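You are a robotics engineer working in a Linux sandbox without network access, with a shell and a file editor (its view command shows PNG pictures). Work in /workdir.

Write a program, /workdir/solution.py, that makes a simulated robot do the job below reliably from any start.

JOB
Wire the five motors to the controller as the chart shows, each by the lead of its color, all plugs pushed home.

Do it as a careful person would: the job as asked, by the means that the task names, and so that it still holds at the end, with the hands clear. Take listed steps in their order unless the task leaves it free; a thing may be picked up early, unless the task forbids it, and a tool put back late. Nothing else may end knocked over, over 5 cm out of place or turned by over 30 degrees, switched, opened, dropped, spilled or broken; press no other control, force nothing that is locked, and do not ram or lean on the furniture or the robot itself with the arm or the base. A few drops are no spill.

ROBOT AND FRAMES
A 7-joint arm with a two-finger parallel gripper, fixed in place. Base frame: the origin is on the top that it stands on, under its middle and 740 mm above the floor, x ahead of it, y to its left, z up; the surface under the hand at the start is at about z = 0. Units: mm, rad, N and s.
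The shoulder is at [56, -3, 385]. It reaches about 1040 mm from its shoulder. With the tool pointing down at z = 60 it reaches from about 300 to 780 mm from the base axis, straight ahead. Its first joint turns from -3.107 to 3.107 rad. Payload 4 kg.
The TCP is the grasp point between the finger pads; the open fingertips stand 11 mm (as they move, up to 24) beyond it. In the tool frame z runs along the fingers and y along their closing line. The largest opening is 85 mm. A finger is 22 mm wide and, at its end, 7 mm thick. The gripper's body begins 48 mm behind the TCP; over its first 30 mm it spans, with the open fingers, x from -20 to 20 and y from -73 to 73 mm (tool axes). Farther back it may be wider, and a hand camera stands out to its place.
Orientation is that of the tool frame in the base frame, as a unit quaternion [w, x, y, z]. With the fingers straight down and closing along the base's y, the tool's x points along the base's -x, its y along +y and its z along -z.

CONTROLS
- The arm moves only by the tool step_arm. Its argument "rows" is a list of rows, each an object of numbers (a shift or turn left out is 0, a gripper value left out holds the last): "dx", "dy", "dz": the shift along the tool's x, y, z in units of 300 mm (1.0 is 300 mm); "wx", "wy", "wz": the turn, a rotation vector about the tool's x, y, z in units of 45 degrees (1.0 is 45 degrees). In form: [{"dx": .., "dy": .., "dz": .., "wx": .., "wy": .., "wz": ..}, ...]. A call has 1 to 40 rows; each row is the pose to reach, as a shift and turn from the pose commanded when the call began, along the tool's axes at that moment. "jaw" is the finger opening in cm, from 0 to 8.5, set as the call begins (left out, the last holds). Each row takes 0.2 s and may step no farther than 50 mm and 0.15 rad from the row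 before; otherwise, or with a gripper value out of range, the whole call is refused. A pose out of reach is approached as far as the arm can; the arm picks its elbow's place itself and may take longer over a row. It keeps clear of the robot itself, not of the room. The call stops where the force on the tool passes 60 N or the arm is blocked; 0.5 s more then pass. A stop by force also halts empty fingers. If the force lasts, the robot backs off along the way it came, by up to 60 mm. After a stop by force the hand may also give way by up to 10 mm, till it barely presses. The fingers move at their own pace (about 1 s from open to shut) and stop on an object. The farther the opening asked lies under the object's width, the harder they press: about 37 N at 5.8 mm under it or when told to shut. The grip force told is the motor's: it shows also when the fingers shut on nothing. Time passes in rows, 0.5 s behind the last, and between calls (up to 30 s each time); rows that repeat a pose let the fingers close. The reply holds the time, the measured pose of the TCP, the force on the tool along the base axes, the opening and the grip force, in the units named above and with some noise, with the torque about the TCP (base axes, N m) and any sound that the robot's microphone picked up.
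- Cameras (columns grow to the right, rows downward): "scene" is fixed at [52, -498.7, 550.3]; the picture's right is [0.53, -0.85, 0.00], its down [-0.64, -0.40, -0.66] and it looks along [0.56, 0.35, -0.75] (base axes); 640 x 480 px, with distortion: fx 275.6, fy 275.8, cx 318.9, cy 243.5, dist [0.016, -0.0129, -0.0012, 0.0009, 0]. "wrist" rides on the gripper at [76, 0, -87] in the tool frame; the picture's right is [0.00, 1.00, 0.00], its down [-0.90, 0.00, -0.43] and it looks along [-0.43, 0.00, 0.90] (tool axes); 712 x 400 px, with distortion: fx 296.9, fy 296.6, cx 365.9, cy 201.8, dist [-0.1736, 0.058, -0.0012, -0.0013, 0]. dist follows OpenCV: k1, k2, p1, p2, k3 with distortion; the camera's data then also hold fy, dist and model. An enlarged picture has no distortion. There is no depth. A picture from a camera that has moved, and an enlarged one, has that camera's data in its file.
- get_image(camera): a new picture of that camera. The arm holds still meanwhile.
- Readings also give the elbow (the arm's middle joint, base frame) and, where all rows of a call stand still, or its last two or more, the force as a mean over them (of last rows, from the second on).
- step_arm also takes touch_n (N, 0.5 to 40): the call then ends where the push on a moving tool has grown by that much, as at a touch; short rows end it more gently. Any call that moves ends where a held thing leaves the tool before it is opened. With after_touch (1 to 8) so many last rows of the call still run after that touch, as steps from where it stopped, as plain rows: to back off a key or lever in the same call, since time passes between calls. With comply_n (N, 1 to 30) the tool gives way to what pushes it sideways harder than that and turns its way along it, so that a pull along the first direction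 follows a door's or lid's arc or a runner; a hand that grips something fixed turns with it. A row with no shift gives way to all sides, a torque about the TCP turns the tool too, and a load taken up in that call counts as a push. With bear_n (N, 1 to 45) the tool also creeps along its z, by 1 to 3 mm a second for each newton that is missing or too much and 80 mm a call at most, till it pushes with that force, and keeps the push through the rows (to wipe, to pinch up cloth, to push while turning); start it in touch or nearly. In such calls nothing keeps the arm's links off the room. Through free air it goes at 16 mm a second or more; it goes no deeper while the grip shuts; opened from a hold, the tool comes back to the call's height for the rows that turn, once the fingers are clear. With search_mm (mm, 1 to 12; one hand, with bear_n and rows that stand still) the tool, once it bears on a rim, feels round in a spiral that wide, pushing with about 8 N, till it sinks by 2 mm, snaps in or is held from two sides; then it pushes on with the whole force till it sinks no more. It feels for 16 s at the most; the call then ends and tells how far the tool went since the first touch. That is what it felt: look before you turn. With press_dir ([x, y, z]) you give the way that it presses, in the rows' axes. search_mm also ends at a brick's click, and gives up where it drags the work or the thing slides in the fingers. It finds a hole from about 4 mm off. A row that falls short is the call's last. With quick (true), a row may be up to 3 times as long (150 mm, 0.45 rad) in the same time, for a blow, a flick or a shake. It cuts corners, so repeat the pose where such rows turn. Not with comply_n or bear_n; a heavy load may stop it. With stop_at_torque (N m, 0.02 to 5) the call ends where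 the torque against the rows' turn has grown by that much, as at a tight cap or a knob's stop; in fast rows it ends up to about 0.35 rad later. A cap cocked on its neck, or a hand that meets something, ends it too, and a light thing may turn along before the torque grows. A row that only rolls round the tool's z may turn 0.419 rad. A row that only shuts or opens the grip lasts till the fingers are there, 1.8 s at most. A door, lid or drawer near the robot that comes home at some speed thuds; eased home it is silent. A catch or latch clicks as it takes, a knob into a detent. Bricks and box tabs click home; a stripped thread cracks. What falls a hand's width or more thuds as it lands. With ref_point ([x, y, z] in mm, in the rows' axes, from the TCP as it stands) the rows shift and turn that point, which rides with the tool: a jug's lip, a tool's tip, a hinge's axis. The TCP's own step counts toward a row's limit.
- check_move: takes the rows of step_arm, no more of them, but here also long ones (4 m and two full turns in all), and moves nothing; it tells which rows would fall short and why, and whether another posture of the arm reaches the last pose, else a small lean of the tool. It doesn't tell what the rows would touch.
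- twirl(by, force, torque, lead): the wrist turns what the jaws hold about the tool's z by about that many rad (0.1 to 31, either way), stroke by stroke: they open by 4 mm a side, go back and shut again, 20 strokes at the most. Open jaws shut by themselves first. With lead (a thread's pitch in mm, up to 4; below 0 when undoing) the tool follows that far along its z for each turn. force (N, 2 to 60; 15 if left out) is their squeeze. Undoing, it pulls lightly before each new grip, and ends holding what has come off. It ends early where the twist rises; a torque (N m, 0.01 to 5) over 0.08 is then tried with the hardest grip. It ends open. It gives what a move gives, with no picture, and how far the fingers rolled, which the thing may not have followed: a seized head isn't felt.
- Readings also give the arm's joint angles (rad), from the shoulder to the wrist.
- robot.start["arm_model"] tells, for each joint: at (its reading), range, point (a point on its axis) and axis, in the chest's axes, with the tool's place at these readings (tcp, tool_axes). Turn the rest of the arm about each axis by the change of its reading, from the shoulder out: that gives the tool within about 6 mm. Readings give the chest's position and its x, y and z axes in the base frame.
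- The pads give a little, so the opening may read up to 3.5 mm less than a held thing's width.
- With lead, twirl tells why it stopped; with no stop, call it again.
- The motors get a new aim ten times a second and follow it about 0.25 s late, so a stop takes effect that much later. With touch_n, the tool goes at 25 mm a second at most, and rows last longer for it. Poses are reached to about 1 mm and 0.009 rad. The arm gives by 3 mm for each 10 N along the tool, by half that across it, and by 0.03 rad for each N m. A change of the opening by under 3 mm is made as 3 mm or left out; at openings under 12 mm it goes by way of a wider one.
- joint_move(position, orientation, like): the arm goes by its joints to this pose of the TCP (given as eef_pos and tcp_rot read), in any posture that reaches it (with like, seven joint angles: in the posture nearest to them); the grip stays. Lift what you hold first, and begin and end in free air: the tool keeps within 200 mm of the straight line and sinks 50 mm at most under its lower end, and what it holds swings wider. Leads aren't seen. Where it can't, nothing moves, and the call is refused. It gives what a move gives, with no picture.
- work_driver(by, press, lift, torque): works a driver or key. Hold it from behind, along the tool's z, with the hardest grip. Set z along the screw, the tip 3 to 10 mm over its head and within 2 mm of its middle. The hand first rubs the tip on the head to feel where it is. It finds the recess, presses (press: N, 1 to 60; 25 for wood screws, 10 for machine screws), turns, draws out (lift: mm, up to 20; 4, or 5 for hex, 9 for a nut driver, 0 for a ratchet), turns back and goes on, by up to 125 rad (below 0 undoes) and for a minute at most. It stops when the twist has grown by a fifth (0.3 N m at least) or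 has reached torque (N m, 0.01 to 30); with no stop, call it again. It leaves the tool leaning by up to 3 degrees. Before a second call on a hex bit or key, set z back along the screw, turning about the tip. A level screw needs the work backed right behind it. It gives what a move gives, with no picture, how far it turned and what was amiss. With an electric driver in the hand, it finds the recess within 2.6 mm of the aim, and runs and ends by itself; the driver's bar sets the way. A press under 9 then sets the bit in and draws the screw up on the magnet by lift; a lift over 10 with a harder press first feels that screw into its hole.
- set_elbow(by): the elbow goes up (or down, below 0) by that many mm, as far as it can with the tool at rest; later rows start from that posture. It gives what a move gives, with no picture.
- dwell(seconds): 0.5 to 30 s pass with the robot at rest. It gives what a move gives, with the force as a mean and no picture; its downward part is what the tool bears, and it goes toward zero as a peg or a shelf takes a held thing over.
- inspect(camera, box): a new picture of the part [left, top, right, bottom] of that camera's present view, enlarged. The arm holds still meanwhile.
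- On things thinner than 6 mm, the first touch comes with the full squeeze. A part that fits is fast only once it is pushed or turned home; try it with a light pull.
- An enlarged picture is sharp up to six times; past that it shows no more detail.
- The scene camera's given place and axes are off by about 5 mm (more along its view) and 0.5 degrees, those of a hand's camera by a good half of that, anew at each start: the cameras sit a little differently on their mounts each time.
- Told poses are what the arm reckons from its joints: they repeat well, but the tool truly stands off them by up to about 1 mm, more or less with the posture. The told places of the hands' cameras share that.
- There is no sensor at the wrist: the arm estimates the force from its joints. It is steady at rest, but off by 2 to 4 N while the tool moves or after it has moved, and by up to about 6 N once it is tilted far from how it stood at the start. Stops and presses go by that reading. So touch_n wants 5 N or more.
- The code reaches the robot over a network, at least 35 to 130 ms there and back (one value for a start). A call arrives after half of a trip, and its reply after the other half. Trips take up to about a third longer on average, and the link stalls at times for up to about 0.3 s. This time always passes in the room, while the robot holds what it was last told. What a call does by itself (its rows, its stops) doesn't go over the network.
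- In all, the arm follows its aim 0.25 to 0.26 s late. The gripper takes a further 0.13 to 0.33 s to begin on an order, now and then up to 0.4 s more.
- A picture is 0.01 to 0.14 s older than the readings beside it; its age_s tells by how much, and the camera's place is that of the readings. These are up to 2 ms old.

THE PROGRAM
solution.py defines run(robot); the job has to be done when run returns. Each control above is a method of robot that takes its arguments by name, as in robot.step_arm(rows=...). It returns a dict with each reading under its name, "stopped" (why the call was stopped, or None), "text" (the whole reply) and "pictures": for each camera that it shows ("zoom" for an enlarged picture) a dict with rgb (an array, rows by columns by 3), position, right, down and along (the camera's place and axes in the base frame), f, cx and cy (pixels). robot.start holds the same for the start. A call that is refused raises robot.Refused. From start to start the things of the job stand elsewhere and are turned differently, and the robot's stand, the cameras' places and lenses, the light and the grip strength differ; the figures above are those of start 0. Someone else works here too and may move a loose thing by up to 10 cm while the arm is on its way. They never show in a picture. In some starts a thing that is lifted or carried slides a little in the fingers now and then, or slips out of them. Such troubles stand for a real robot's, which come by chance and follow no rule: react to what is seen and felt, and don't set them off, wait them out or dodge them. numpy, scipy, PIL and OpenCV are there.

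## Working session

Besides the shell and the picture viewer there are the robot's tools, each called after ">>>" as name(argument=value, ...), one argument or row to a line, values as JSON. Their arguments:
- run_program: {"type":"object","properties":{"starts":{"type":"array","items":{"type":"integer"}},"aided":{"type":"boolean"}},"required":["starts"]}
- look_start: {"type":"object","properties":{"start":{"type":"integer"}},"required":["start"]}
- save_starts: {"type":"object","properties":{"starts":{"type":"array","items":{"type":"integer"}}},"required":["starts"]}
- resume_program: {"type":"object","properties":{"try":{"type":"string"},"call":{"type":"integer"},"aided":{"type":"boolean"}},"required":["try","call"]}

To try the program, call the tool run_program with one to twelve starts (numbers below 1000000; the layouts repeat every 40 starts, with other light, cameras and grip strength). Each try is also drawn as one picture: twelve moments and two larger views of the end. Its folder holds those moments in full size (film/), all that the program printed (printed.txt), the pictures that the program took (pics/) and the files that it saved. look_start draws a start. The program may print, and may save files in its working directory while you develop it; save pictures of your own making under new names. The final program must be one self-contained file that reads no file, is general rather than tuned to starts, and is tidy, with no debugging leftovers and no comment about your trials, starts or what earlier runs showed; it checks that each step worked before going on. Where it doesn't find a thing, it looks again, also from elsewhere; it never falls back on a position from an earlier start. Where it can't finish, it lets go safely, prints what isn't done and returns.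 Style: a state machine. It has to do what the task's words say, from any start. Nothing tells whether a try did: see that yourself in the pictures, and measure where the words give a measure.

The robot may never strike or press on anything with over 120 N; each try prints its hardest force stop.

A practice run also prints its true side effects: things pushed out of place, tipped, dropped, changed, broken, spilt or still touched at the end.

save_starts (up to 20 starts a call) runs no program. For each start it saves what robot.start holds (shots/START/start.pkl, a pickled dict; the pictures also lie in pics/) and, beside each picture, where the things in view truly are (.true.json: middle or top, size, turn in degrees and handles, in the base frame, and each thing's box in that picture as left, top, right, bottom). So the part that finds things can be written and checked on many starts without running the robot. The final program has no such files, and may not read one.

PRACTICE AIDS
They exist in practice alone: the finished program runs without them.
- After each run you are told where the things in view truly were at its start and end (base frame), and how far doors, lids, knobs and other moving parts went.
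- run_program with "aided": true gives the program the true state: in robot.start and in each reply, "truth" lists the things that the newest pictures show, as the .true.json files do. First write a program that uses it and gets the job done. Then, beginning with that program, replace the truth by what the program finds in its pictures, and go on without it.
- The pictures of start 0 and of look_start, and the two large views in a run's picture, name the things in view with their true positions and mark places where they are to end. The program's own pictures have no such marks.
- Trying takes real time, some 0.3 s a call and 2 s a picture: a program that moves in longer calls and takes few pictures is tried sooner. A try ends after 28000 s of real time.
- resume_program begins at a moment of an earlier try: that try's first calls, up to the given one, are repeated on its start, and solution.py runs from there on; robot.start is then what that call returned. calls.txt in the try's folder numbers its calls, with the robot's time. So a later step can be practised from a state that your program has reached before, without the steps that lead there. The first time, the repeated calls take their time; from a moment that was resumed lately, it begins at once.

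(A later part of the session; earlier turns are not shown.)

```bash
cd /workdir; sed -n 1000,1480p solution.py
```

```text
    def find(self, colour, seated):
        taken = np.reshape([seat_pose(SOCKETS[socket]).p for socket in seated if seated[socket] == colour], (-1, 3))
        found = []
        for view in self.views:
            shadows = view.at_height(view.project(taken), BODY_HALF[2]) if len(taken) else []
            for spot in plug_spots(view, colour):
                behind_rig = spot[1] > (-5 if RAIL_ENDS[0] - 10 < spot[0] < RAIL_ENDS[1] + 10 else 80)
                if not behind_rig and all(np.linalg.norm(spot - shadow) > 20 for shadow in shadows):
                    score, pose = lying_plug(view, colour, spot)
                    if score > 0.4:
                        found.append((score + 0.5 * unit(view.pose.p - spot)[2], pose, view))
        plugs = []
        for _, pose, view in sorted(found, key=lambda item: -item[0]):
            if all(np.linalg.norm(pose.p - other.pose.p) > 16 for other in plugs):
                end = end_of_lead(self.points[colour], pose)
                plugs.append(Plug(colour, pose, self.points_near(view, colour, pose), end=end))
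        return plugs

    @staticmethod
    def points_near(view, colour, pose):
        """Cord points as far as one picture tells: on the bench, but for those that cross the plug."""
        frame = flat_pose(*pose.p[:2], 0, 2.0)
        shadow, _ = plug_shadows(view.pose.p, pose, frame, 45)
        cells = frame.out(grid(range(-45, 46), range(-45, 46), [0])[:, [1, 0, 2]]).reshape(91, 91, 3)
        crossing = cv2.erode(shadow, np.ones((3, 3))) > 0
        cells[crossing] = view.at_height(view.project(cells[crossing]), 14.0)
        outside = cv2.dilate(shadow, np.ones((5, 5))) == 0
        sparse = np.indices((91, 91)).sum(0) % 2 == 0
        return {name: cells[(plane_map(view, view.maps[name], frame, 45) > 0.6) & sparse
                            & (outside | crossing & (name != colour))] for name in LEAD_COLOURS}

    def stretches(self, colour):
        """Places where the lead's cord runs straight, as poses with x along it."""
        points, places = self.points[colour], []
        for point in points[points[:, 1] < -20]:
            if all(np.linalg.norm(point - place.p) > 14 for place in places):
                near = points[np.linalg.norm(points - point, axis=1) < 12]
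                _, spread, ways = np.linalg.svd(near - near.mean(0))
                if len(near) > 14 and spread[1] < 0.25 * spread[0]:
                    places.append(flat_pose(*near.mean(0)[:2], heading_of(ways[0]) % np.pi, 2.0))
        return places

    def clutter(self, place, reach, colour):
        """The share of the bench within reach mm of a place that leads of other colours cover."""
        offsets = grid(np.arange(-reach, reach + 1, 2), np.arange(-reach, reach + 1, 2), [0])
        weights = np.maximum(1 - np.linalg.norm(offsets, axis=1) / reach, 0)
        view = min(self.views, key=lambda view: np.linalg.norm(view.pose.p - place))
        pixels = view.project(place * [1, 1, 0] + offsets + 10 * UP)
        return np.average(sample(view.maps["lead"], pixels) - sample(view.maps[colour], pixels) > 0.5, weights=weights)


# ---------------------------------------------------------------- what the hand must keep clear of

FINGER_END = 24.0
PAD_CORNERS = grid([-11, 11], [0], [FINGER_END - 13, FINGER_END])
# how far the fingers are open to take a plug by its body or its boot, the cord next to it, or the cord's bow
OPENINGS = {"body": 26.0, "boot": 14.0, "cord": 12.0, "bow": 20.0}
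# boxes as (x0, x1, y0, y1, top): the rig and the chart behind it in the rig frame, the robot's stand in its own
RIG_BOXES = np.array([(-98, 98, 0, 80, CONTROLLER_TOP), (*RAIL_ENDS, 0, 42, 23), (-450, 550, 85, 500, 275)]
                     + [box for x in MOTORS_X for box in ((x - 12, x + 12, -11, 0, 46), (x - 21, x + 21, 0, 42, 60),
                                                          (x - 11, x + 11, 10, 32, 86), (x - 21, x + 21, 38, 52, 126))])
STAND_BOXES = np.array([(-120, 120, -135, 260, 105), (0, 120, -60, 60, 450)])
PLUG_BOXES = np.array([(-13, NOSE_TIP, -9.5, 9.5, 7), (-20, -13, -4, 4, 4)])


@functools.lru_cache
def hand_points(opening):
    """Points all over the hand and its camera in the tool frame, with some room to spare above the pads."""
    half = opening / 2
    blocks = [(-11, 11, half, half + 7, 0, FINGER_END), (-15, 15, half, half + 17, -18, 0),
              (-16, 16, half, half + 34, -40, -18), (-23, 23, 0, max(68, half + 34), -92, -44),
              (-42, 42, 0, 46, -230, -72), (52, 102, 0, 24, -112, -62), (-66, -40, 0, 26, -160, -100),
              (40, 104, 0, 50, -220, -160)]
    points = []
    for block in np.reshape(blocks, (-1, 3, 2)):
        pitch = 7 if block[2, 0] > -50 else 15
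        solid = grid(*[np.linspace(low, high, int((high - low) / pitch) + 2) for low, high in block])
        points.append(solid[((solid == block[:, 0]) | (solid == block[:, 1])).any(1)])
    points = np.concatenate(points)
    return np.r_[points, points * [1, -1, 1]]


def in_boxes(points, boxes):
    x, y, z = points[points[:, 2] < boxes[:, 4].max()].T[..., None]
    inside = (x > boxes[:, 0]) & (x < boxes[:, 1]) & (y > boxes[:, 2]) & (y < boxes[:, 3]) & (z < boxes[:, 4])
    return bool(inside.any())


def tip_height(tool, opening):
    """How far the lowest corner of the fingertips is above the bench."""
    return tool.p[2] + tool.R[2, 2] * FINGER_END - np.abs(tool.R[2, :2]) @ [11, opening / 2 + 7]


def grasp_pose(handle, axes, opening, front, depth):
    """The tool with these axes in a handle's frame, its pads reaching front mm along it and depth mm below it.

    Where the bench is in the way they reach less deep."""
    corners = PAD_CORNERS @ axes.T
    down = axes[:, 2] * [0, 1, 1] / -axes[2, 2]
    tool = handle @ Pose(down * (depth + corners[:, 2].min()) + [front - corners[:, 0].max(), 0, 0], axes)
    way = handle.R @ down
    return tool.shifted(way * max(0, -tip_height(tool, opening)) / way[2])


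def bite(handle, tool):
    """How far the closed pads reach below a handle's middle."""
    return -handle.into(tool.out(PAD_CORNERS))[:, 2].min()


def snag_cost(points, tool, opening):
    """What speaks against a grasp for the cords that the fingers would land on or, worse, catch."""
    x, y, z = tool.into(points).T
    weights = ramp(FINGER_END - z, -1.5, 2.5) * np.where(np.abs(y) < opening / 2 + 2, 1.0, 0.5)
    return weights[(np.abs(x) < 12) & (np.abs(y) < opening / 2 + 8)].sum() / 4


# ---------------------------------------------------------------- what to do next

BENCH_MIDDLE = np.array([30.0, -135.0, 0.0])
HOVER = 60.0
STANDOFF = 50.0
# a plug's nose that lies beyond this line may catch under the sockets
NEAR_SOCKETS = -17.0
HANGING_HEIGHT = 385.0
WIRED_DEPTH = 140.0
BOOT_FRONT, BOOT_ADVANCE = -15.0, 5.0
# The pads square a plug's body, so only a hand that holds the round boot can roll to reach farther.
BODY_LEANS = (0.0, 0.15, 0.3, 0.45)
BOOT_ROLLS = (0.0, -0.08, 0.08, -0.16, 0.16, -0.23, 0.23, -0.3, 0.3)
MOVING_GRIPS = grid([0, np.pi], [0, -0.25, 0.25, -0.5, 0.5, -0.75], [0, -0.25, 0.25])
# A rolled hand's pads meet too high for a cord on the bench, so there it turns askew and leans farther instead.
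HAULING_GRIPS = grid([0, np.pi], [0, -0.25, 0.25, -0.5, 0.5, -0.75, -0.95], [0, -0.35, 0.35])
# Ways to lay a hanging lead down toward its right socket, in rad and in mm from that socket: the hand's
# heading, its way and its place at first, and the place and heading at which the other plug comes to rest.
LAYINGS = [(0.35, 0.35, (-200, -149), (-190, -145), 2.93), (-0.17, -0.17, (-170, -120), (-198, -97), 2.7),
           (-0.7, -0.7, (-130, -120), (-150, -75), 2.3), (0.35, -0.7, (-130, -110), (-165, -122), 2.57),
           (0.75, -0.17, (-160, -105), (-175, -148), 2.83)]
# the costs of laying a plug down elsewhere, and of hauling at a lead's bow or unplugging it to begin anew
MOVING_COST, LAST_RESORT_COST = 5.0, 8.5
# about what laying the rest of the lead adds to the cost of its first plug
FIRST_PLUG_COST = 3.0
# the costs of a wired cord over a loose plug, and on top of that over both plugs of a lead
COVERED_PLUG_COST, COVERED_LEAD_COST = 12.0, 40.0
CLOSE_LOOK_SWINGS = np.array([[0, -0.3, 0], [0.38, 0, 0], [0, 0.3, 0]])


@dataclass(eq=False)
class Plan:
    """Take a part of a lead with the tool in a pose; then put the plug into a socket, or else lay it down better.

    handle is the pose of what is taken, length its distance from the plug, and laying the way through the air."""
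    cost: float
    plug: Plug = None
    part: str = "body"
    tool: Pose = None
    handle: Pose = None
    socket: int = None
    length: float = 0.0
    laying: tuple = ()
    last_resort: bool = False

    @property
    def opening(self):
        return OPENINGS[self.part]

    @property
    def laying_key(self):
        """What tells this way of laying the lead from the others."""
        return self.socket, tuple(self.laying[0].p)


def cheapest(plans, possible=lambda plan: True):
    return next(filter(possible, sorted(filter(None, plans), key=lambda plan: plan.cost)), None)


class Planner:
    """Chooses poses that the arm can reach without touching anything."""

    def __init__(self, arm, wiring, seated):
        self.arm, self.wiring, self.seated = arm, wiring, seated
        self.failures = []
        self.misses = Counter()
        self.fumbles = Counter()
        self.layings_used = Counter()

    # ---- where the hand can be

    def touches(self, tool, opening, plugs=()):
        points = tool.out(hand_points(opening))
        plugged = [box for x, y, _ in SOCKETS[list(self.seated)]
                   for box in ((x - 9, x + 9, y - 24, y, 41), (x - 5, x + 5, y - 50, y, 38))]
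        return (points[:, 2].min() < -1 or in_boxes(points, np.vstack([RIG_BOXES, *plugged]))
                or in_boxes(self.arm.frame.out(points), STAND_BOXES)
                or any(in_boxes(plug.plan_view.into(points), PLUG_BOXES) for plug in plugs))

    def allows(self, tool, margin=4.0, opening=OPENINGS["body"], plugs=()):
        return (self.arm.can_reach(tool, margin) and abs(self.arm.twist(tool)) < LARGEST_TWIST
                and not self.touches(tool, opening, plugs))

    def allows_grasp(self, tool, opening, plugs=()):
        near = [plug for plug in plugs if np.linalg.norm(plug.pose.p - tool.p) < 150]
        return (self.allows(tool, 4, opening, near)
                and all(self.allows(tool.shifted(-back * tool.R[:, 2]), 0, opening) for back in (20, 40, HOVER)))

    def allows_plugging(self, grip, socket, opening, margin):
        """A margin below zero forgives that much of reach and room."""
        tool = (seat_pose(SOCKETS[socket]) @ grip.inverse()).shifted(min(margin, 0) * AHEAD)
        return self.allows(tool, margin, opening) and self.allows(tool.shifted(-STANDOFF * AHEAD), 0, opening)

    def tilted(self, pose, about, swings=np.zeros((1, 3))):
        """A pose swung about a point in some ways, all of them tilted as far as reach and room demand, or []."""
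        pivot = unit(np.cross(about - self.arm.shoulder, UP))
        tilts = sorted(grid(np.linspace(-0.8, 0.8, 21), [0, 0.2, 0.4, 0.6]), key=lambda tilt: np.hypot(*tilt))
        for size, (angle, lean) in itertools.product((1, 0.6), tilts):
            poses = [pose.turned(pivot * angle + [lean, 0, 0] + size * swing, about) for swing in swings]
            if all(self.allows(each, 12) for each in poses):
                return poses
        return []

    def viewpoints(self, target, height, behind, swings=np.zeros((1, 3))):
        """Poses with the camera above and behind a target."""
        axes = hand_axes(np.pi / 2)
        return self.tilted(Pose(target + height * UP - behind * AHEAD - axes @ self.arm.mount.p, axes), target, swings)

    def aloft(self, place, height, heading):
        point = np.r_[place[:2], height]
        return self.tilted(Pose(point, hand_axes(heading)), point)

    def route(self, goal):
        """Poses that lead to a goal over everything that is in the way."""
        here, opening = self.arm.pose, max(OPENINGS["boot"], round(self.arm.opening))
        for height in (85, 110, 140, 190, 260, 340):
            route = [pose.shifted(UP * max(0, height - pose.p[2])) for pose in (here, goal)] + [goal]
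            steps = [step for step in self.arm.path(route, 25) if step.p[2] > height - 1]
            if not any(self.touches(step.shifted(-10 * UP), opening) for step in steps):
                break
        return route

    def way_up(self, plan, tool):
        """Poses that raise a plug from just over the bench, drawing it away from a cord that lies across it."""
        plug, along = plan.plug, plan.plug.plan_view.R[:, 0]
        if plug.covered > 3 and plug.cover.mean() > -5:
            if self.allows(tool.shifted(-30 * along + 20 * UP), 0, plan.opening):
                return [tool.shifted(-30 * along + 45 * UP)]
        elif plug.covered > 3:
            for distance in (40, 28, 16):
                if (plug.pose.out([NOSE_TIP + distance, 0, 0])[1] < NEAR_SOCKETS
                        and self.allows(tool.shifted((distance + 15) * along), 0, plan.opening)):
                    return [tool.shifted(distance * along + height * UP) for height in (0, 45)]
        return [tool.shifted(45 * UP)]

    # ---- ways to take a lead

    def free_sockets(self, colour):
        return [socket for socket in self.wiring[colour] if socket not in self.seated]

    def setback(self, part, place):
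        """What earlier failures with the same part at this place add to a plan's cost."""
        return 3.0 * sum(part == other and np.linalg.norm(place - there) < 12 for other, there in self.failures)

    def plugging_plan(self, plug, socket, others=()):
        """The best way to take a plug so that it can go into a socket, or None."""
        plans = []
        for roll, lean, skew, front, depth in itertools.product(
                plug.body_rolls, BODY_LEANS, (0, -0.2, 0.2), (7.5, 5.0), (7, 2)):
            frame = plug.frame(roll).turned(UP * skew, plug.pose.p)
            tool = grasp_pose(frame, hand_axes(0, lean), OPENINGS["body"], front, depth)
            cost = (1.5 * lean + 3 * abs(skew) + (7.5 - front) / 8 + ramp(bite(frame, tool), 4, 1) * (1 + 4 * lean)
                    + 2 * abs(plug.pitch) + abs(roll) + 4 * abs(plug.roll - roll) + plug.covered / 25)
            if bite(frame, tool) > 0.5:
                plans.append(Plan(cost, plug, "body", tool, frame, socket))
        for roll in BOOT_ROLLS if plug.covered < 10 and abs(plug.pitch) < 0.45 else ():
            tool = grasp_pose(plug.pose, hand_axes(0, 0, roll), OPENINGS["boot"], BOOT_FRONT, 9)
            cost = 1.5 + 2 * abs(roll) + 4 * abs(plug.pitch) + 2 * abs(plug.roll) + plug.covered / 8
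            if bite(rolled(plug.pose, roll), tool) > 1.2 and tool.R[2, 2] < -0.75:
                plans.append(Plan(cost, plug, "boot", tool, plug.pose, socket))
        for plan in plans:
            plan.cost += (snag_cost(plug.around, plan.tool, plan.opening) + self.setback(plan.part, plug.pose.p)
                          + self.misses[socket, plan.part])

        def possible(plan):
            grip = (plan.tool.inverse() @ plan.handle).shifted([3 * (plan.part == "boot"), 0, 0])
            return (self.allows_plugging(grip, socket, plan.opening, 8)
                    and self.allows_grasp(plan.tool, plan.opening, others))

        return cheapest(plans, possible)

    def moving_plan(self, plug, others):
        """The best way to take a plug or its cord just to lay it down elsewhere, or None."""
        # each hold: its cost, the part, its length from the plug, a frame to grasp in, the pads' front, the handle
        roll_to_undo = np.clip(plug.roll, -1, 1)
        holds = [(4 * abs(plug.roll - roll), "body", 0.0, plug.frame(roll), 9.0, plug.frame(roll))
                 for roll in plug.body_rolls]
        holds += [(0.5 + 3 * abs(roll - roll_to_undo / 2), "boot", 0.0, plug.frame(roll), BOOT_FRONT + 1,
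                   plug.frame(roll_to_undo)) for roll in {0, roll_to_undo / 2}]
        holds += [(1.5 + length / 50, "cord", length, place, 11.0, place) for length, place in plug.cord if length > 36]
        plans = []
        for base, part, length, frame, front, handle in holds:
            for (flip, lean, roll), depth in itertools.product(MOVING_GRIPS, (9, 3.5)):
                tool = grasp_pose(frame, hand_axes(flip, lean, roll), OPENINGS[part], front, depth)
                cost = (base + abs(lean) + 4 * abs(roll) + max(0, 2 - bite(frame, tool)) + self.setback(part, handle.p)
                        + (depth < 5) * (0.8 + 3 * abs(lean)) + snag_cost(plug.around, tool, OPENINGS[part]))
                plans.append(Plan(MOVING_COST + cost, plug, part, tool, handle, None, length))
        return cheapest(plans, lambda plan: self.allows_grasp(plan.tool, plan.opening, others))

    def hauling_plan(self, colour, bench):
        """The best way to take a loose lead by its bow, far from the middle of the bench, or None."""
        others = np.vstack([points for other, points in bench.points.items() if other != colour])
        plans = []
        for place in bench.stretches(colour):
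            near = others[np.linalg.norm(others - place.p, axis=1) < 30]
            base = (self.setback("bow", place.p) + len(near) / 15
                    + max(0, 4 - np.linalg.norm(place.p - BENCH_MIDDLE) / 100))
            for flip, lean, skew in HAULING_GRIPS:
                frame = place.turned(UP * skew, place.p)
                tool = grasp_pose(frame, hand_axes(flip, lean), OPENINGS["bow"], 11.0, 9)
                cost = base + abs(lean) + 3 * abs(skew)
                plans.append(Plan(cost, Plug(colour, frame, seen_close=True), "bow", tool, frame))
        return cheapest(plans, lambda plan: self.allows_grasp(plan.tool, plan.opening, bench.plugs))

    def unplugging_plan(self, socket, gap=0.0):
        """The best way to take a plug that is in a socket so that it can go in again, or None."""
        colour = self.seated.pop(socket)
        plan = self.plugging_plan(Plug(colour, seat_pose(SOCKETS[socket] - gap * AHEAD), seen_close=True), socket)
        self.seated[socket] = colour
        if plan and plan.part == "boot":
            # this plug can't give way, so the fingers come down well behind its body
            back = -BOOT_ADVANCE * AHEAD
            return replace(plan, tool=plan.tool.shifted(back), handle=plan.handle.shifted(back))
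        return plan

    def last_resort(self, colour, bench):
        """For a lead whose loose plugs can't be used: haul it to a better place or, if it is begun, unplug it."""
        if len(self.free_sockets(colour)) == 2:
            plan = self.hauling_plan(colour, bench)
        else:
            plan = self.unplugging_plan(next(socket for socket in self.wiring[colour] if socket in self.seated))
            if plan:
                self.add_laying(plan, None, bench)
        return plan and replace(plan, cost=LAST_RESORT_COST, last_resort=True)

    # ---- keeping the leads out of each other's way

    def covering(self, colour, plug):
        """How likely the lead's cord, once it is wired, hangs over this plug."""
        left, right = sorted(SOCKETS[list(self.wiring[colour]), 0])
        x, y = plug.pose.p[:2]
        legs = np.hypot(min(abs(x - left), abs(x - right)), max(0, -WIRED_DEPTH - y))
        bottom = np.hypot(max(left - x, x - right, 0), y + WIRED_DEPTH)
        return max(np.exp(-(min(legs, bottom) / 28) ** 2), 0.15 * (left < x < right))

    def order_costs(self, bench):
        """For each lead, what speaks against wiring it next; a lead that is begun comes first."""
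        untouched = [colour for colour in self.wiring if len(self.free_sockets(colour)) == 2]
        harm = {}
        for first, later in itertools.permutations(untouched, 2):
            covers = [self.covering(first, plug) for plug in bench.plugs if plug.colour == later]
            harm[first, later] = COVERED_PLUG_COST * sum(covers) + COVERED_LEAD_COST * min(covers, default=0)
        costs = {colour: np.inf if colour in untouched else 0.0 for colour in self.wiring}
        for order in itertools.permutations(untouched) if untouched else ():
            cost = 12 + sum(harm[pair] for pair in itertools.combinations(order, 2))
            costs[order[0]] = min(cost, costs[order[0]])
        return costs

    def effort(self, plug, socket):
        """About what it will cost to get a plug from its place into a socket."""
        plan = self.plugging_plan(plug, socket)
        near_stand = np.linalg.norm((plug.pose.p - self.arm.shoulder)[:2]) < 220
        return min(plan.cost, 4.0) if plan else 4.0 + 4 * near_stand

    def add_laying(self, plan, twin, bench):
        """For a lead's first plug: leave the other one lying, or lift the whole lead and lay it down on top."""
        mouth, colour = SOCKETS[plan.socket] * [1, 1, 0], plan.plug.colour
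        second = next(socket for socket in self.wiring[colour] if socket != plan.socket)
        side = np.sign(mouth[0] - SOCKETS[second, 0])
        seated = seat_pose(SOCKETS[plan.socket]) @ plan.handle.inverse() @ plan.tool
        end, options = plan.plug.end, []
        plan.cost += 5 * (end == -side)
        if (twin and end == side and side * (mouth[0] - twin.pose.p[0]) > 35
                and np.linalg.norm(twin.pose.p - mouth) < 230 and np.linalg.norm(plan.plug.pose.p - mouth) < 180
                and self.arm.turns_directly(plan.tool, seated)):
            options.append((self.effort(twin, second), ()))

        def mirrored(angle):
            return angle if side > 0 else np.pi - angle

        for heading, way, start, rest, rest_heading in LAYINGS:
            start, rest = (mouth * [1, 0, 0] + [side * x, y, 0] for x, y in (start, rest))
            poses = [self.aloft(start + along * level(mirrored(way)), height, mirrored(heading))
                     for along, height in ((0, HANGING_HEIGHT), (0, 330), (120, 230))]
            laying = tuple(itertools.chain(*poses))
            if all(poses) and all(self.arm.turns_directly(pose, seated) for pose in laying):
                resting = Plug(colour, flat_pose(*rest[:2], mirrored(rest_heading), BODY_HALF[2]))
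                on_plugs = sum(np.linalg.norm(plug.pose.p - rest) < 45 for plug in bench.plugs if plug.colour != colour)
                cost = (1 + 2 * (plan.part == "boot") + 10 * bench.clutter(rest, 40, colour) + on_plugs
                        + 2 * self.layings_used[replace(plan, laying=laying).laying_key])
                options.append((cost + self.effort(resting, second), laying))
        cost, plan.laying = min(options, key=lambda option: option[0], default=(8.0, ()))
        plan.cost += cost

    def plans_for(self, plug, bench, ceiling):
        """What can be done with a plug for less than a ceiling. A plan without a tool pose asks for a closer look."""
        others = [other for other in bench.plugs if other is not plug]
        twin = next((other for other in others if other.colour == plug.colour), None)
        free = self.free_sockets(plug.colour)
        plans = list(filter(None, (self.plugging_plan(plug, socket, others) for socket in free)))
        handy = [plan for plan in plans if plan.cost < MOVING_COST and (
            len(free) == 1 or plug.end * (SOCKETS[plan.socket, 0] - SOCKETS[free, 0].mean()) >= 0)]
        for plan in plans:
            if len(free) == 2 and plan.cost < ceiling:
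                self.add_laying(plan, twin, bench)
        extra = FIRST_PLUG_COST * (len(free) == 2) + self.fumbles[plug.colour]
        if not handy and MOVING_COST + extra < ceiling:
            move = self.moving_plan(plug, others) if plug.seen_close else Plan(MOVING_COST + 1, plug)
            plans += [replace(move, cost=move.cost + extra)] if move else []
        return [replace(plan, cost=plan.cost + self.setback("look", plug.pose.p)) for plan in plans]

    def choose(self, bench):
        """The cheapest next step, or None."""
        order, best = self.order_costs(bench), Plan(np.inf)
        for colour in sorted(filter(self.free_sockets, order), key=order.get):
            plans = []
            ceiling = best.cost - order[colour]
            for plug in bench.plugs:
                if plug.colour == colour and ceiling > 0:
                    plans += self.plans_for(plug, bench, ceiling)
                    ceiling = min([ceiling] + [plan.cost for plan in plans])
            extra = FIRST_PLUG_COST * (len(self.free_sockets(colour)) == 2)
            resort = LAST_RESORT_COST + 2 * extra < ceiling and self.last_resort(colour, bench)
            plans += [replace(resort, cost=resort.cost + 2 * extra)] if resort else []
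            best = cheapest([best] + [replace(plan, cost=plan.cost + order[colour]) for plan in plans])
        return best if best.plug else None

    def cord_strain(self, plan, plug):
        """What speaks against a pose for a plug whose cord comes from a socket; inf if it would be taut or looped.

        A plug that didn't lie flat wants its cord drawn out, so that loops and twists can leave it."""
        for socket in set(self.wiring[plan.plug.colour]) & set(self.seated):
            anchor = seat_pose(SOCKETS[socket])
            x, y, _ = plug.p - anchor.out([-21, 0, 0])
            natural = -np.pi / 2 + 1.8 * np.arctan2(x, -y)
            bends = np.linalg.norm(anchor.out([-56, 0, 0]) - plug.out([-56 - max(plan.length - 45, 0), 0, 0]))
            slack = CORD_LENGTH - 85 - plan.length - bends
            twisted = plan.plug.seen_close and abs(plan.plug.roll) > 0.4
            toward = np.sign(SOCKETS[self.free_sockets(plan.plug.colour)[0], 0] - anchor.p[0])
            if slack < 0 or bends < 70 or toward * x < 30:
                return np.inf
            return abs(wrap(heading_of(plug.R[:, 0]) - natural)) + twisted * slack / 25
        return abs(wrap(heading_of(plug.R[:, 0]) - np.pi / 2)) / 2

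    def laying_toward(self, tool, handle):
        """Poses from which a hanging lead is laid out along the bench, up to where its handle is to rest."""
        trailing = handle.out([-200, 0, 0])[0] - handle.p[0]
        x = min(handle.p[0] + np.array([-210, 210]),
                key=lambda x: abs(x - handle.p[0] - trailing) + 4 * max(0, abs(x - BENCH_MIDDLE[0]) - 170))
        poses = [self.aloft([x, BENCH_MIDDLE[1]], height, self.arm.split(tool)[0]) for height in (HANGING_HEIGHT, 300)]
        return tuple(itertools.chain(*poses)) if all(poses) else ()

    def resting_place(self, plan, grip, bench):
        """The tool's pose for laying down what it holds (grip, in the tool frame), clear and within easy reach."""
        colour, held = plan.plug.colour, self.arm.pose @ grip
        free = self.free_sockets(colour)
        others = [other for other in bench.plugs if other is not plan.plug]
        places = []
        for x, y, swing in grid(range(-280, 340, 15), range(-175, -69, 15), np.linspace(-1.65, 1.65, 7)):
            plug = flat_pose(x, y, np.pi / 2 + swing, BODY_HALF[2])
            if plug.out([-30 - plan.length, 0, 0])[1] > -215:
                reach = np.linalg.norm((plug.p - self.arm.shoulder)[:2])
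                moved = np.linalg.norm((plug.p - plan.plug.pose.p)[:2])
                places.append((max(0, abs(reach - 490) - 150) / 25 + np.linalg.norm(plug.p - held.p) / 200
                               + np.linalg.norm(SOCKETS[free] - plug.p, axis=1).min() / 200
                               + self.cord_strain(plan, plug) + 3 * (moved < 30 and plan.socket is None)
                               + sum(self.setback(part, plug.p) for part in ("body", "boot")), plug))
        best = (np.inf, None)
        for cost, plug in sorted(places, key=lambda place: place[0]):
            if cost >= best[0]:
                break
            cost += 25 * bench.clutter(plug.out([-10, 0, 0]), 42, colour)
            cost += 3 * sum(np.linalg.norm(other.pose.p - plug.p) < 45 for other in others)
            tool = (plug @ Pose([-plan.length, 0, -4 * (plan.part in ("cord", "bow"))], np.eye(3))) @ grip.inverse()
```

```bash
cd /workdir; sed -n 1480,1975p solution.py
```

```text
            tool = (plug @ Pose([-plan.length, 0, -4 * (plan.part in ("cord", "bow"))], np.eye(3))) @ grip.inverse()
            tool = tool.shifted(UP * max(0, -tip_height(tool, plan.opening)))
            cost += 6 * (not self.arm.turns_directly(self.arm.pose, tool))
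            if cost < best[0] and self.allows_grasp(tool, plan.opening, others):
                cost += min(self.effort(Plug(colour, plug), socket) for socket in free)
                best = min(best, (cost, tool), key=lambda item: item[0])
        return best[1]


# ---------------------------------------------------------------- the job

MOST_GRASPS = 40
MOST_REMEDIES = 8
MOST_MISHAPS = 3
# how far a plug that snapped in may seem to stand out, before and after it is pressed once more
SNUG_GAP, LARGEST_GAP = 1.4, 3.0
PULL_LIMIT = 12.0
SMALL_CONTORTION, LARGE_CONTORTION = 0.35, 1.2
HIGH_POSE = Pose([40, -200, 400], hand_axes(np.pi / 2))
# the openings at which the fingers hold each part
HOLDING = {"body": (16.5, 22.5), "boot": (5.0, 9.0), "cord": (1.0, 6.0), "bow": (1.0, 6.0)}
SQUARELY_HELD = 18.6
SHEDDING_OPENING = 60.0
# forces in N, and turns about the socket's mouth that free a nose which has caught
PRESSES = [(10, (0, 0, 0)), (20, (0, 0, 0)), (28, (0, 0, 0)), (28, (0, -0.07, 0)), (28, (0, 0.07, 0)),
           (28, (0.07, 0, 0)), (34, (0, 0, 0))]
FIRM_PRESSES = PRESSES[:3] + [(36, (0, 0, 0)), (36, (0, -0.07, 0)), (36, (0, 0.07, 0)), (44, (0, 0, 0))]
PUSH_OFFSETS = [UP * z for z in (0, 1.2, -1.2)]
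# other places to look from when a look was in vain: (shift along the rail, height, and zoom or distance)
CHART_VARIANTS = [(0, 330, 1.6), (70, 300, 2.0), (-70, 300, 2.0), (160, 360, 1.6), (-160, 360, 1.6), (0, 270, 1.2)]
SURVEY_VARIANTS = [(0, 330, 80), (-80, 280, 110), (80, 280, 40), (0, 420, 100)] * 2


class Job:
    """The state machine: each state is a method that returns the next one."""

    def __init__(self, robot):
        self.robot = robot
        self.arm = Arm(robot)
        self.rig = None
        self.socket_views = []
        self.wiring = {}
        self.seated = {}
        self.planner = Planner(self.arm, self.wiring, self.seated)
        self.bench = self.plan = self.grip = self.socket = self.mouth = None
        self.grasps = self.vain_surveys = self.held_opening = self.pushes = self.mishaps = 0
        self.tries = Counter()
        self.remedies = Counter()
        self.gaps = {}
        self.snapped = set()

    def run(self):
        state = self.find_rig
        while state:
            try:
                state = state()
            except Exception as mishap:
                print(f"The step {state.__name__} broke off: {mishap}")
                self.mishaps += 1
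                state = self.report if state in (self.let_go, self.leave) else self.let_go

    # ---- helpers

    def go(self, goal, **options):
        """Travel to a pose over everything in the way; False if the tool didn't get there."""
        arm = self.arm
        for again in (True, False):
            if not arm.move(*self.planner.route(goal), rest=1, **options) and "touch_n" in options:
                return False
            if arm.is_at(goal):
                return True
            if again and not arm.is_gripping and arm.contortion() > LARGE_CONTORTION:
                self.straighten()
        return False

    def straighten(self):
        """Bring the arm back to its plain posture; if it is far from that, high over the bench."""
        arm = self.arm
        if arm.contortion() < LARGE_CONTORTION:
            arm.straighten(arm.pose)
        else:
            arm.move(arm.pose.shifted(UP * max(0, 240 - arm.pose.p[2])), HIGH_POSE)
            arm.straighten(HIGH_POSE)

    def look_at(self, target, height, behind, zoom=None):
        for pose in self.planner.viewpoints(target, height, behind):
            self.go(pose)
        return self.arm.look(target, zoom) if zoom else self.arm.look()

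    def face(self, eye, target, lean):
        """Bring the camera to about this place, the hand leaning toward the rig."""
        axes = hand_axes(np.pi / 2, lean)
        for pose in self.planner.tilted(Pose(eye - axes @ self.arm.mount.p, axes), np.array(target, float)):
            self.go(pose)

    def withdraw(self, opening):
        """Let go, and draw the fingers back along themselves."""
        self.arm.grip(opening + 1)
        clear = self.arm.pose @ Pose([0, 0, -25], np.eye(3))
        self.arm.move(clear, clear.shifted(35 * UP), pace=15)

    def hoist(self, laying):
        """Lift a whole lead clear of the others, and take it through the poses from which it is laid down."""
        arm = self.arm
        clear = np.minimum(arm.pose.p, [np.inf, -100, np.inf])
        aloft = self.planner.aloft(clear, HANGING_HEIGHT, arm.split(arm.pose)[0]) or laying
        return (arm.move(aloft[0], pace=25, touch_n=PULL_LIMIT) and arm.move(laying[0], pace=16, rest=1)
                and arm.move(*laying[1:], pace=20))

    def failed(self):
        self.planner.failures.append((self.plan.part, self.plan.handle.p))

    def is_holding(self):
        """Whether the opening fits the part; to move a lead, the cord next to it will do as well."""
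        low, high = HOLDING[self.plan.part]
        return (HOLDING["cord"][0] if self.socket is None else low) < self.arm.opening < high

    def seat_tool(self, mouth):
        return seat_pose(mouth) @ self.grip.inverse()

    def grip_is_good(self, view):
        """Whether the plug alone is in the fingers and can go in as it is held; its body is measured anew."""
        arm, plan = self.arm, self.plan
        pose = arm.pose @ self.grip
        if not self.is_holding():
            return False
        if plan.part == "boot":
            pose = boot_held_plug(view, plan.plug.colour, pose, arm.pose)
            if pose is None or arm.opening < max(6.8, self.held_opening - 0.7):
                return False
        else:
            pose, found = held_plug(view, plan.plug.colour, pose, HELD if plan.plug.lies_flat else HELD_ASKEW)
            if found < 0.6 or arm.opening > SQUARELY_HELD or crossed_share(view, plan.plug.colour, pose) > 0.08:
                return False
        self.grip = arm.pose.inverse() @ pose
        return self.planner.allows_plugging(self.grip, self.socket, plan.opening, -3)

    # ---- getting to know the place

    def find_rig(self):
        arm = self.arm
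        score, rig = max((find_rig(View(picture)) for picture in self.robot.start["pictures"].values()),
                         key=lambda guess: guess[0])
        here = arm.pose
        arm.move(here.shifted(UP * max(0, 340 - here.p[2])))
        lookouts = [Pose(rig.out([30, -50, 340]), hand_axes(heading_of(rig.R[:, 1])))] if score > SURE_RIG else []
        bearing = arm.bearing(arm.pose)
        for swing in (0, 0.7, -0.7, 1.4, -1.4, 2.1, -2.1):
            way = bearing * (1 - min(1, abs(swing))) + swing
            lookouts += [Pose(arm.shoulder * [1, 1, 0] + 430 * level(way) + 400 * UP, hand_axes(way + np.pi + side))
                         for side in (-1.2, 1.2)]
        for lookout in lookouts:
            arm.move(lookout, rest=1)
            score, self.rig = find_rig(arm.look())
            if score > SURE_RIG and self.calibrated():
                return self.align
        print("The controller and the motors were not found.")
        return self.report

    def calibrated(self):
        """Look at the sockets from several sides, and work in the rig's frame if they are where it has them."""
        arm = self.arm

        def at(x, y, z, swing=0.0):
            return Pose(self.rig.out([x, y, z]), hand_axes(heading_of(self.rig.R[:, 1]) + swing))

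        arm.move(at(30, -70, max(340, arm.pose.p[2])), at(30, -40, 250), rest=1)
        view = arm.look()
        score, self.rig = find_rig(view)
        if score > SURE_RIG:
            arm.gains = white_balance(view, self.rig.out(BENCH_PATCH))
            views = self.socket_views = []
            for swing, distance, z in ((0, 110, 150), (-0.6, 75, 80), (0, 60, 75), (0.6, 75, 80)):
                arm.move(at(distance * np.sin(swing), -distance * np.cos(swing), z, swing), rest=2)
                views.append(arm.look(self.rig.out(SOCKETS[2]), 2.5))
            rig, error, agreeing = calibrate(views, self.rig)
            if agreeing >= 9:
                arm.frame, arm.camera_error = rig, error
                return True
        arm.move(arm.pose.shifted(UP * (400 - arm.pose.p[2])))
        return False

    def align(self):
        """Look at the motors' sockets at both ends of the rail, which settles its heading."""
        arm = self.arm
        for view in self.socket_views:
            view.told = arm.frame.inverse() @ view.told
        ends = [self.look_at(motors.mean(0), 150, 150, 2.3) for motors in (SOCKETS[5:7], SOCKETS[7:])]
        correction, error, agreeing = calibrate(self.socket_views + ends, BASE)
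        if agreeing >= 9:
            arm.frame, arm.camera_error = arm.frame @ correction, error
        return self.read_chart

    def read_chart(self):
        """Match the letters on the chart with those on the controller and behind the motors."""
        arm = self.arm
        arm.grip(WIDEST_OPENING)
        for shift, height, zoom in CHART_VARIANTS:
            self.face([30 + shift / 3, -215, height], [30, 30, 90], 0.6)
            views = [arm.look([x, 30, 90], 3.0) for x in (-178, 0, 210)]
            letters = [socket_letter(views, socket) for socket in range(len(SOCKETS))]
            self.face([30 + shift / 2, -130, height + 70], [30 + shift, 220, 130], 0.75)
            self.wiring.update(read_wiring(arm.look([30 + shift, 220, 130], zoom), letters) or {})
            if self.wiring:
                arm.grip(OPENINGS["body"])
                return self.survey
        print("The chart could not be read.")
        return self.leave

    # ---- choosing

    def survey(self):
        """Look over the bench; after a look in vain, from other places."""
        if "pop" in self.arm.heard:
            self.arm.heard.discard("pop")
            self.gaps.clear()
            return self.check_all
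        if len(self.seated) == len(SOCKETS):
            return self.check_all
        shift, height, behind = SURVEY_VARIANTS[self.vain_surveys]
        spots = [np.array([x + shift, -135, 0]) for x in (-200, 40, 280)]
        views = []
        for spot in spots if self.arm.pose.p[0] < 40 else spots[::-1]:
            views.append(self.look_at(spot, height, behind))
            if len(views) == 2 and self.arm.contortion() > SMALL_CONTORTION:
                self.straighten()
        wanted = {colour: len(self.planner.free_sockets(colour)) for colour in self.wiring}
        self.bench = Bench(views, {colour: count for colour, count in wanted.items() if count}, self.seated)
        return self.choose

    def choose(self):
        if self.grasps >= MOST_GRASPS:
            return self.leave
        self.plan = self.planner.choose(self.bench)
        if self.plan is None or self.plan.last_resort and self.vain_surveys < 2:
            self.vain_surveys += 1
            return self.survey if self.vain_surveys < len(SURVEY_VARIANTS) else self.leave
        return self.grasp if self.plan.plug.seen_close else self.look_closely

    def look_closely(self):
        """See from three sides how the chosen plug lies now, and what is next to it."""
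        old, views = self.plan.plug, []
        centre = old.plan_view.out([-15, 0, 0])
        for pose in self.planner.viewpoints(centre, 185, 32, CLOSE_LOOK_SWINGS):
            if self.go(pose):
                views.append(self.arm.look(centre, 1.7))
        if len(views) < 3:
            old.seen_close = True
            return self.choose
        found, pose = resting_plug(views, old.colour, old.pose.p)
        if found < 0.5:
            self.grasps += 1
            self.planner.failures.append(("look", old.pose.p))
            self.planner.fumbles[old.colour] += 1
            return self.survey
        if pose.p[2] < 7 and pose.R[2, 2] > 0.998:
            pose = flat_pose(*pose.p[:2], heading_of(pose.R[:, 0]), BODY_HALF[2])
        plugs = self.bench.plugs
        plugs[plugs.index(old)] = Plug(old.colour, pose, cord_points(views, centre), True, old.end)
        return self.choose

    # ---- handling

    def grasp(self):
        arm, plan = self.arm, self.plan
        self.grasps += 1
        self.vain_surveys = self.pushes = self.held_opening = 0
        self.planner.fumbles[plan.plug.colour] = 0 if plan.last_resort else self.planner.fumbles[plan.plug.colour] + 1
        self.socket = plan.socket
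        self.gaps.clear()
        tool, down = plan.tool, plan.tool.R[:, 2]
        planned = tip_height(tool, plan.opening)
        if not self.go(tool.shifted(-HOVER * down)):
            self.failed()
            return self.survey
        arm.grip(plan.opening)
        arm.move(tool.shifted(-30 * down), pace=15, rest=1)
        touched = not arm.move(tool.shifted(4 * (planned < 0.5) * down), pace=3, rest=1, touch_n=6)
        height = tip_height(arm.pose, plan.opening)
        if height > max(planned + 2, plan.handle.p[2] - 1):
            self.failed()
            self.withdraw(plan.opening)
            return self.survey
        handle = plan.handle.shifted(UP * height * (touched and height < 2))
        if plan.part == "boot" and plan.socket is not None:
            # bring the fingers' edges up against the plug's back, which then takes the push
            advance = BOOT_ADVANCE * plan.plug.plan_view.R[:, 0]
            arm.move(arm.pose.shifted(0.5 * UP + advance), pace=2, rest=1)
            handle = handle.shifted(advance / 2)
        elif touched and height > 2:
            arm.move(arm.pose.shifted(UP))
        arm.grip(0)
        self.held_opening = arm.opening
        grip = arm.pose.inverse() @ handle
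        self.grip = between_pads(grip) if plan.part == "body" else Pose(grip.p * [1, 0, 1], grip.R)
        if not self.is_holding():
            self.failed()
            self.withdraw(max(plan.opening, arm.opening + 5))
            return self.rise
        return self.unplug if plan.socket in self.seated else self.lift

    def unplug(self):
        """Pull a plug straight out of its socket."""
        arm = self.arm
        pulled = arm.move(arm.pose.shifted(-20 * AHEAD), pace=3, rest=1, touch_n=40)
        if not (pulled and self.is_holding()):
            arm.move(self.plan.tool)
            self.withdraw(self.plan.opening)
            return self.check_seat
        del self.seated[self.socket]
        self.snapped.discard(self.socket)
        arm.heard.discard("pop")
        arm.move(arm.pose.shifted(-30 * AHEAD), pace=10)
        return self.carry

    def lift(self):
        """Raise the plug, drawing it out from under the sockets or a cord that lies on it, and see how it is held."""
        arm, plan = self.arm, self.plan
        x, y, _ = plan.plug.pose.out(PLUG_PARTS["nose"][0]).max(0)
        out = arm.pose.shifted(2 * UP - AHEAD * max(0, y - NEAR_SOCKETS) * (RAIL_ENDS[0] < x < RAIL_ENDS[1]))
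        clear = out @ Pose([0, 0, -13], np.eye(3))
        lifted = arm.move(out, clear, *self.planner.way_up(plan, clear), pace=5, rest=1, touch_n=PULL_LIMIT)
        if lifted and plan.socket is not None and self.grip_is_good(arm.look((arm.pose @ self.grip).p, 3.4)):
            return self.carry
        self.failed()
        return self.lay_down

    def carry(self):
        """Bring the plug to a place before its socket, if need be with the whole lead hanging from it."""
        arm, plan = self.arm, self.plan
        seat = self.seat_tool(SOCKETS[self.socket])
        above = seat.shifted(-(STANDOFF + 5) * AHEAD + 45 * UP)
        if plan.laying:
            self.planner.layings_used[plan.laying_key] += 1
            arrived = self.hoist(plan.laying + (above,))
        else:
            arrived = self.go(above, pace=25)
        if arrived:
            return self.line_up
        self.failed()
        return self.lay_down

    def line_up(self):
        """Find the plug and the socket's mouth in one picture, from where the nose shows against the bench."""
        arm, self.mouth = self.arm, SOCKETS[self.socket]
        standoff = self.seat_tool(self.mouth).shifted(-STANDOFF * AHEAD)
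        arrived = arm.move(standoff, pace=12, rest=2) and arm.is_at(standoff)
        view = arm.look(self.mouth - 46 * AHEAD, 2.7)
        if not (arrived and self.grip_is_good(view)):
            self.failed()
            return self.lay_down
        pixel = find_socket(view, BASE, self.mouth, 3)
        if pixel is not None:
            ray = view.rays(pixel)[0]
            self.mouth = view.pose.p + ray * (ray @ (self.mouth - view.pose.p))
        return self.push

    def push(self):
        arm, plan, socket = self.arm, self.plan, self.socket
        mouth = self.mouth + PUSH_OFFSETS[self.tries[socket] // (1 + (plan.part == "boot")) % len(PUSH_OFFSETS)]
        seat = self.seat_tool(mouth)
        self.tries[socket] += 1
        self.pushes += 1
        arm.move(seat.shifted(-16 * AHEAD), seat.shifted(-13 * AHEAD), pace=8, rest=2)
        if arm.press(seat, AHEAD, mouth, PRESSES):
            self.snapped.add(socket)
        elif self.is_holding():
            # a plug that seems nearly in is only tried with a light pull
            pull = 8 if (seat.p - arm.pose.p) @ AHEAD < 5 else 30
            if arm.move(seat.shifted(-18 * AHEAD), pace=3, touch_n=pull) and self.is_holding():
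                if plan.part == "body" and self.pushes < len(PUSH_OFFSETS):
                    return self.line_up
                arm.move(seat.shifted(-STANDOFF * AHEAD), pace=12)
                self.planner.misses[socket, plan.part] += 1
                return self.lay_down
        self.seated[socket] = plan.plug.colour
        self.planner.fumbles[plan.plug.colour] = 0
        self.withdraw(plan.opening)
        return self.survey if socket in self.snapped else self.check_seat

    def lay_down(self):
        arm, plan = self.arm, self.plan
        if arm.opening > 1:
            place = self.planner.resting_place(plan, self.grip, self.bench) or plan.tool
            ahead = (place @ self.grip).R[:, 0] * min(plan.length, 45)
            # dragged along the bench, a loose lead would slip under the wired ones
            if plan.socket is None and self.seated and plan.plug.colour not in self.seated.values():
                laying = self.planner.laying_toward(place, place @ self.grip)
                if laying:
                    self.hoist(laying)
            if self.go(place.shifted(50 * UP + ahead), pace=25, touch_n=PULL_LIMIT):
                arm.move(place.shifted(15 * UP), pace=10)
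            else:
                place = Pose(np.r_[arm.pose.p[:2], place.p[2]], arm.pose.R)
            arm.move(place.shifted(0.5 * UP), pace=3, touch_n=6)
        self.withdraw(plan.opening + 9)
        return self.rise

    def rise(self):
        """Go up with the fingers upright and apart, so that a lead that has caught on one of them slides off."""
        arm = self.arm
        place, heading = np.minimum(arm.pose.p, [np.inf, -60, np.inf]), arm.split(arm.pose)[0]
        for swing in (0, 0.8, -0.8):
            arm.move(*self.planner.aloft(place, 130, heading + swing), pace=20)
            arm.grip(SHEDDING_OPENING)
            if arm.move(*self.planner.aloft(place, 240, heading + swing), pace=20, touch_n=PULL_LIMIT):
                break
        arm.grip(OPENINGS["body"])
        return self.survey

    # ---- making sure

    def check_seat(self):
        """Look whether a plug is in its socket, and how far it stands out."""
        socket = self.socket
        seat = seat_pose(SOCKETS[socket])
        for behind in (65, 30):
            gap = seated_plug(self.look_at(seat.p, 175, behind, 3.0), self.seated[socket], seat)
            if gap is not None:
                break
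        else:
            del self.seated[socket]
            self.snapped.discard(socket)
            self.gaps.pop(socket, None)
            return self.check_all
        pressed_again = socket in self.gaps
        self.gaps[socket] = gap
        if pressed_again and gap > LARGEST_GAP:
            self.snapped.discard(socket)
        if socket in self.snapped and (gap < SNUG_GAP or pressed_again) or self.remedies[socket] >= MOST_REMEDIES:
            return self.check_all
        self.remedies[socket] += 1
        return self.press_home if socket in self.snapped or self.remedies[socket] % 3 else self.begin_anew

    def press_home(self):
        """Push on the back of a plug that is part way in, with the fingers astride its boot."""
        arm, socket, opening = self.arm, self.socket, OPENINGS["boot"]
        seat, gap = seat_pose(SOCKETS[socket]), self.gaps[socket]
        tools = (grasp_pose(seat, hand_axes(0, 0, roll), opening, -BODY_HALF[0], 7) for roll in BOOT_ROLLS)
        for tool in filter(lambda tool: arm.can_reach(tool, 8), tools):
            behind = tool.shifted(-(gap + 4) * AHEAD)
            self.go(behind.shifted(-45 * tool.R[:, 2]))
            arm.grip(opening)
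            if arm.move(behind, pace=4, touch_n=8):
                arm.grip(9)
                if arm.press(tool, AHEAD, SOCKETS[socket], FIRM_PRESSES):
                    self.snapped.add(socket)
                arm.move(arm.pose.shifted(-2 * AHEAD))
            self.withdraw(opening)
            break
        return self.check_seat

    def begin_anew(self):
        """Set about pulling out a plug that won't go home, to put it in afresh."""
        self.plan = self.planner.unplugging_plan(self.socket, self.gaps[self.socket])
        return self.grasp if self.plan else self.check_seat

    def check_all(self):
        """Look at the plugs that haven't been seen in their sockets since the last one was handled."""
        unchecked = [socket for socket in self.seated if socket not in self.gaps]
        if unchecked:
            self.socket = min(unchecked, key=lambda socket: abs(SOCKETS[socket, 0] - self.arm.pose.p[0]))
            return self.check_seat
        return self.leave if len(self.seated) == len(SOCKETS) and "pop" not in self.arm.heard else self.survey

    # ---- ending

    def let_go(self):
        """Set down whatever is in the fingers, right where they are."""
        arm = self.arm
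        if arm.is_gripping:
            arm.move(arm.pose.shifted(-UP * tip_height(arm.pose, arm.opening)), pace=5, touch_n=6)
        self.withdraw(max(arm.opening, OPENINGS["body"]) - 1)
        if not self.wiring:
            return self.report
        return self.survey if self.mishaps < MOST_MISHAPS else self.leave

    def leave(self):
        for pose in self.planner.viewpoints(BENCH_MIDDLE, 380, 60):
            self.go(pose)
        return self.report

    def report(self):
        if not self.wiring:
            print("Not done: no lead is plugged in.")
        for colour, sockets in self.wiring.items():
            for socket, end in zip(sockets, ("controller", "motor")):
                if socket not in self.seated:
                    print(f"Not done: the {colour} lead is not plugged into the {end}.")
                elif socket not in self.snapped or self.gaps.get(socket, 0) > LARGEST_GAP:
                    print(f"Not done: the {colour} plug is not home in the {end}.")
        return None


def run(robot):
    Job(robot).run()
```

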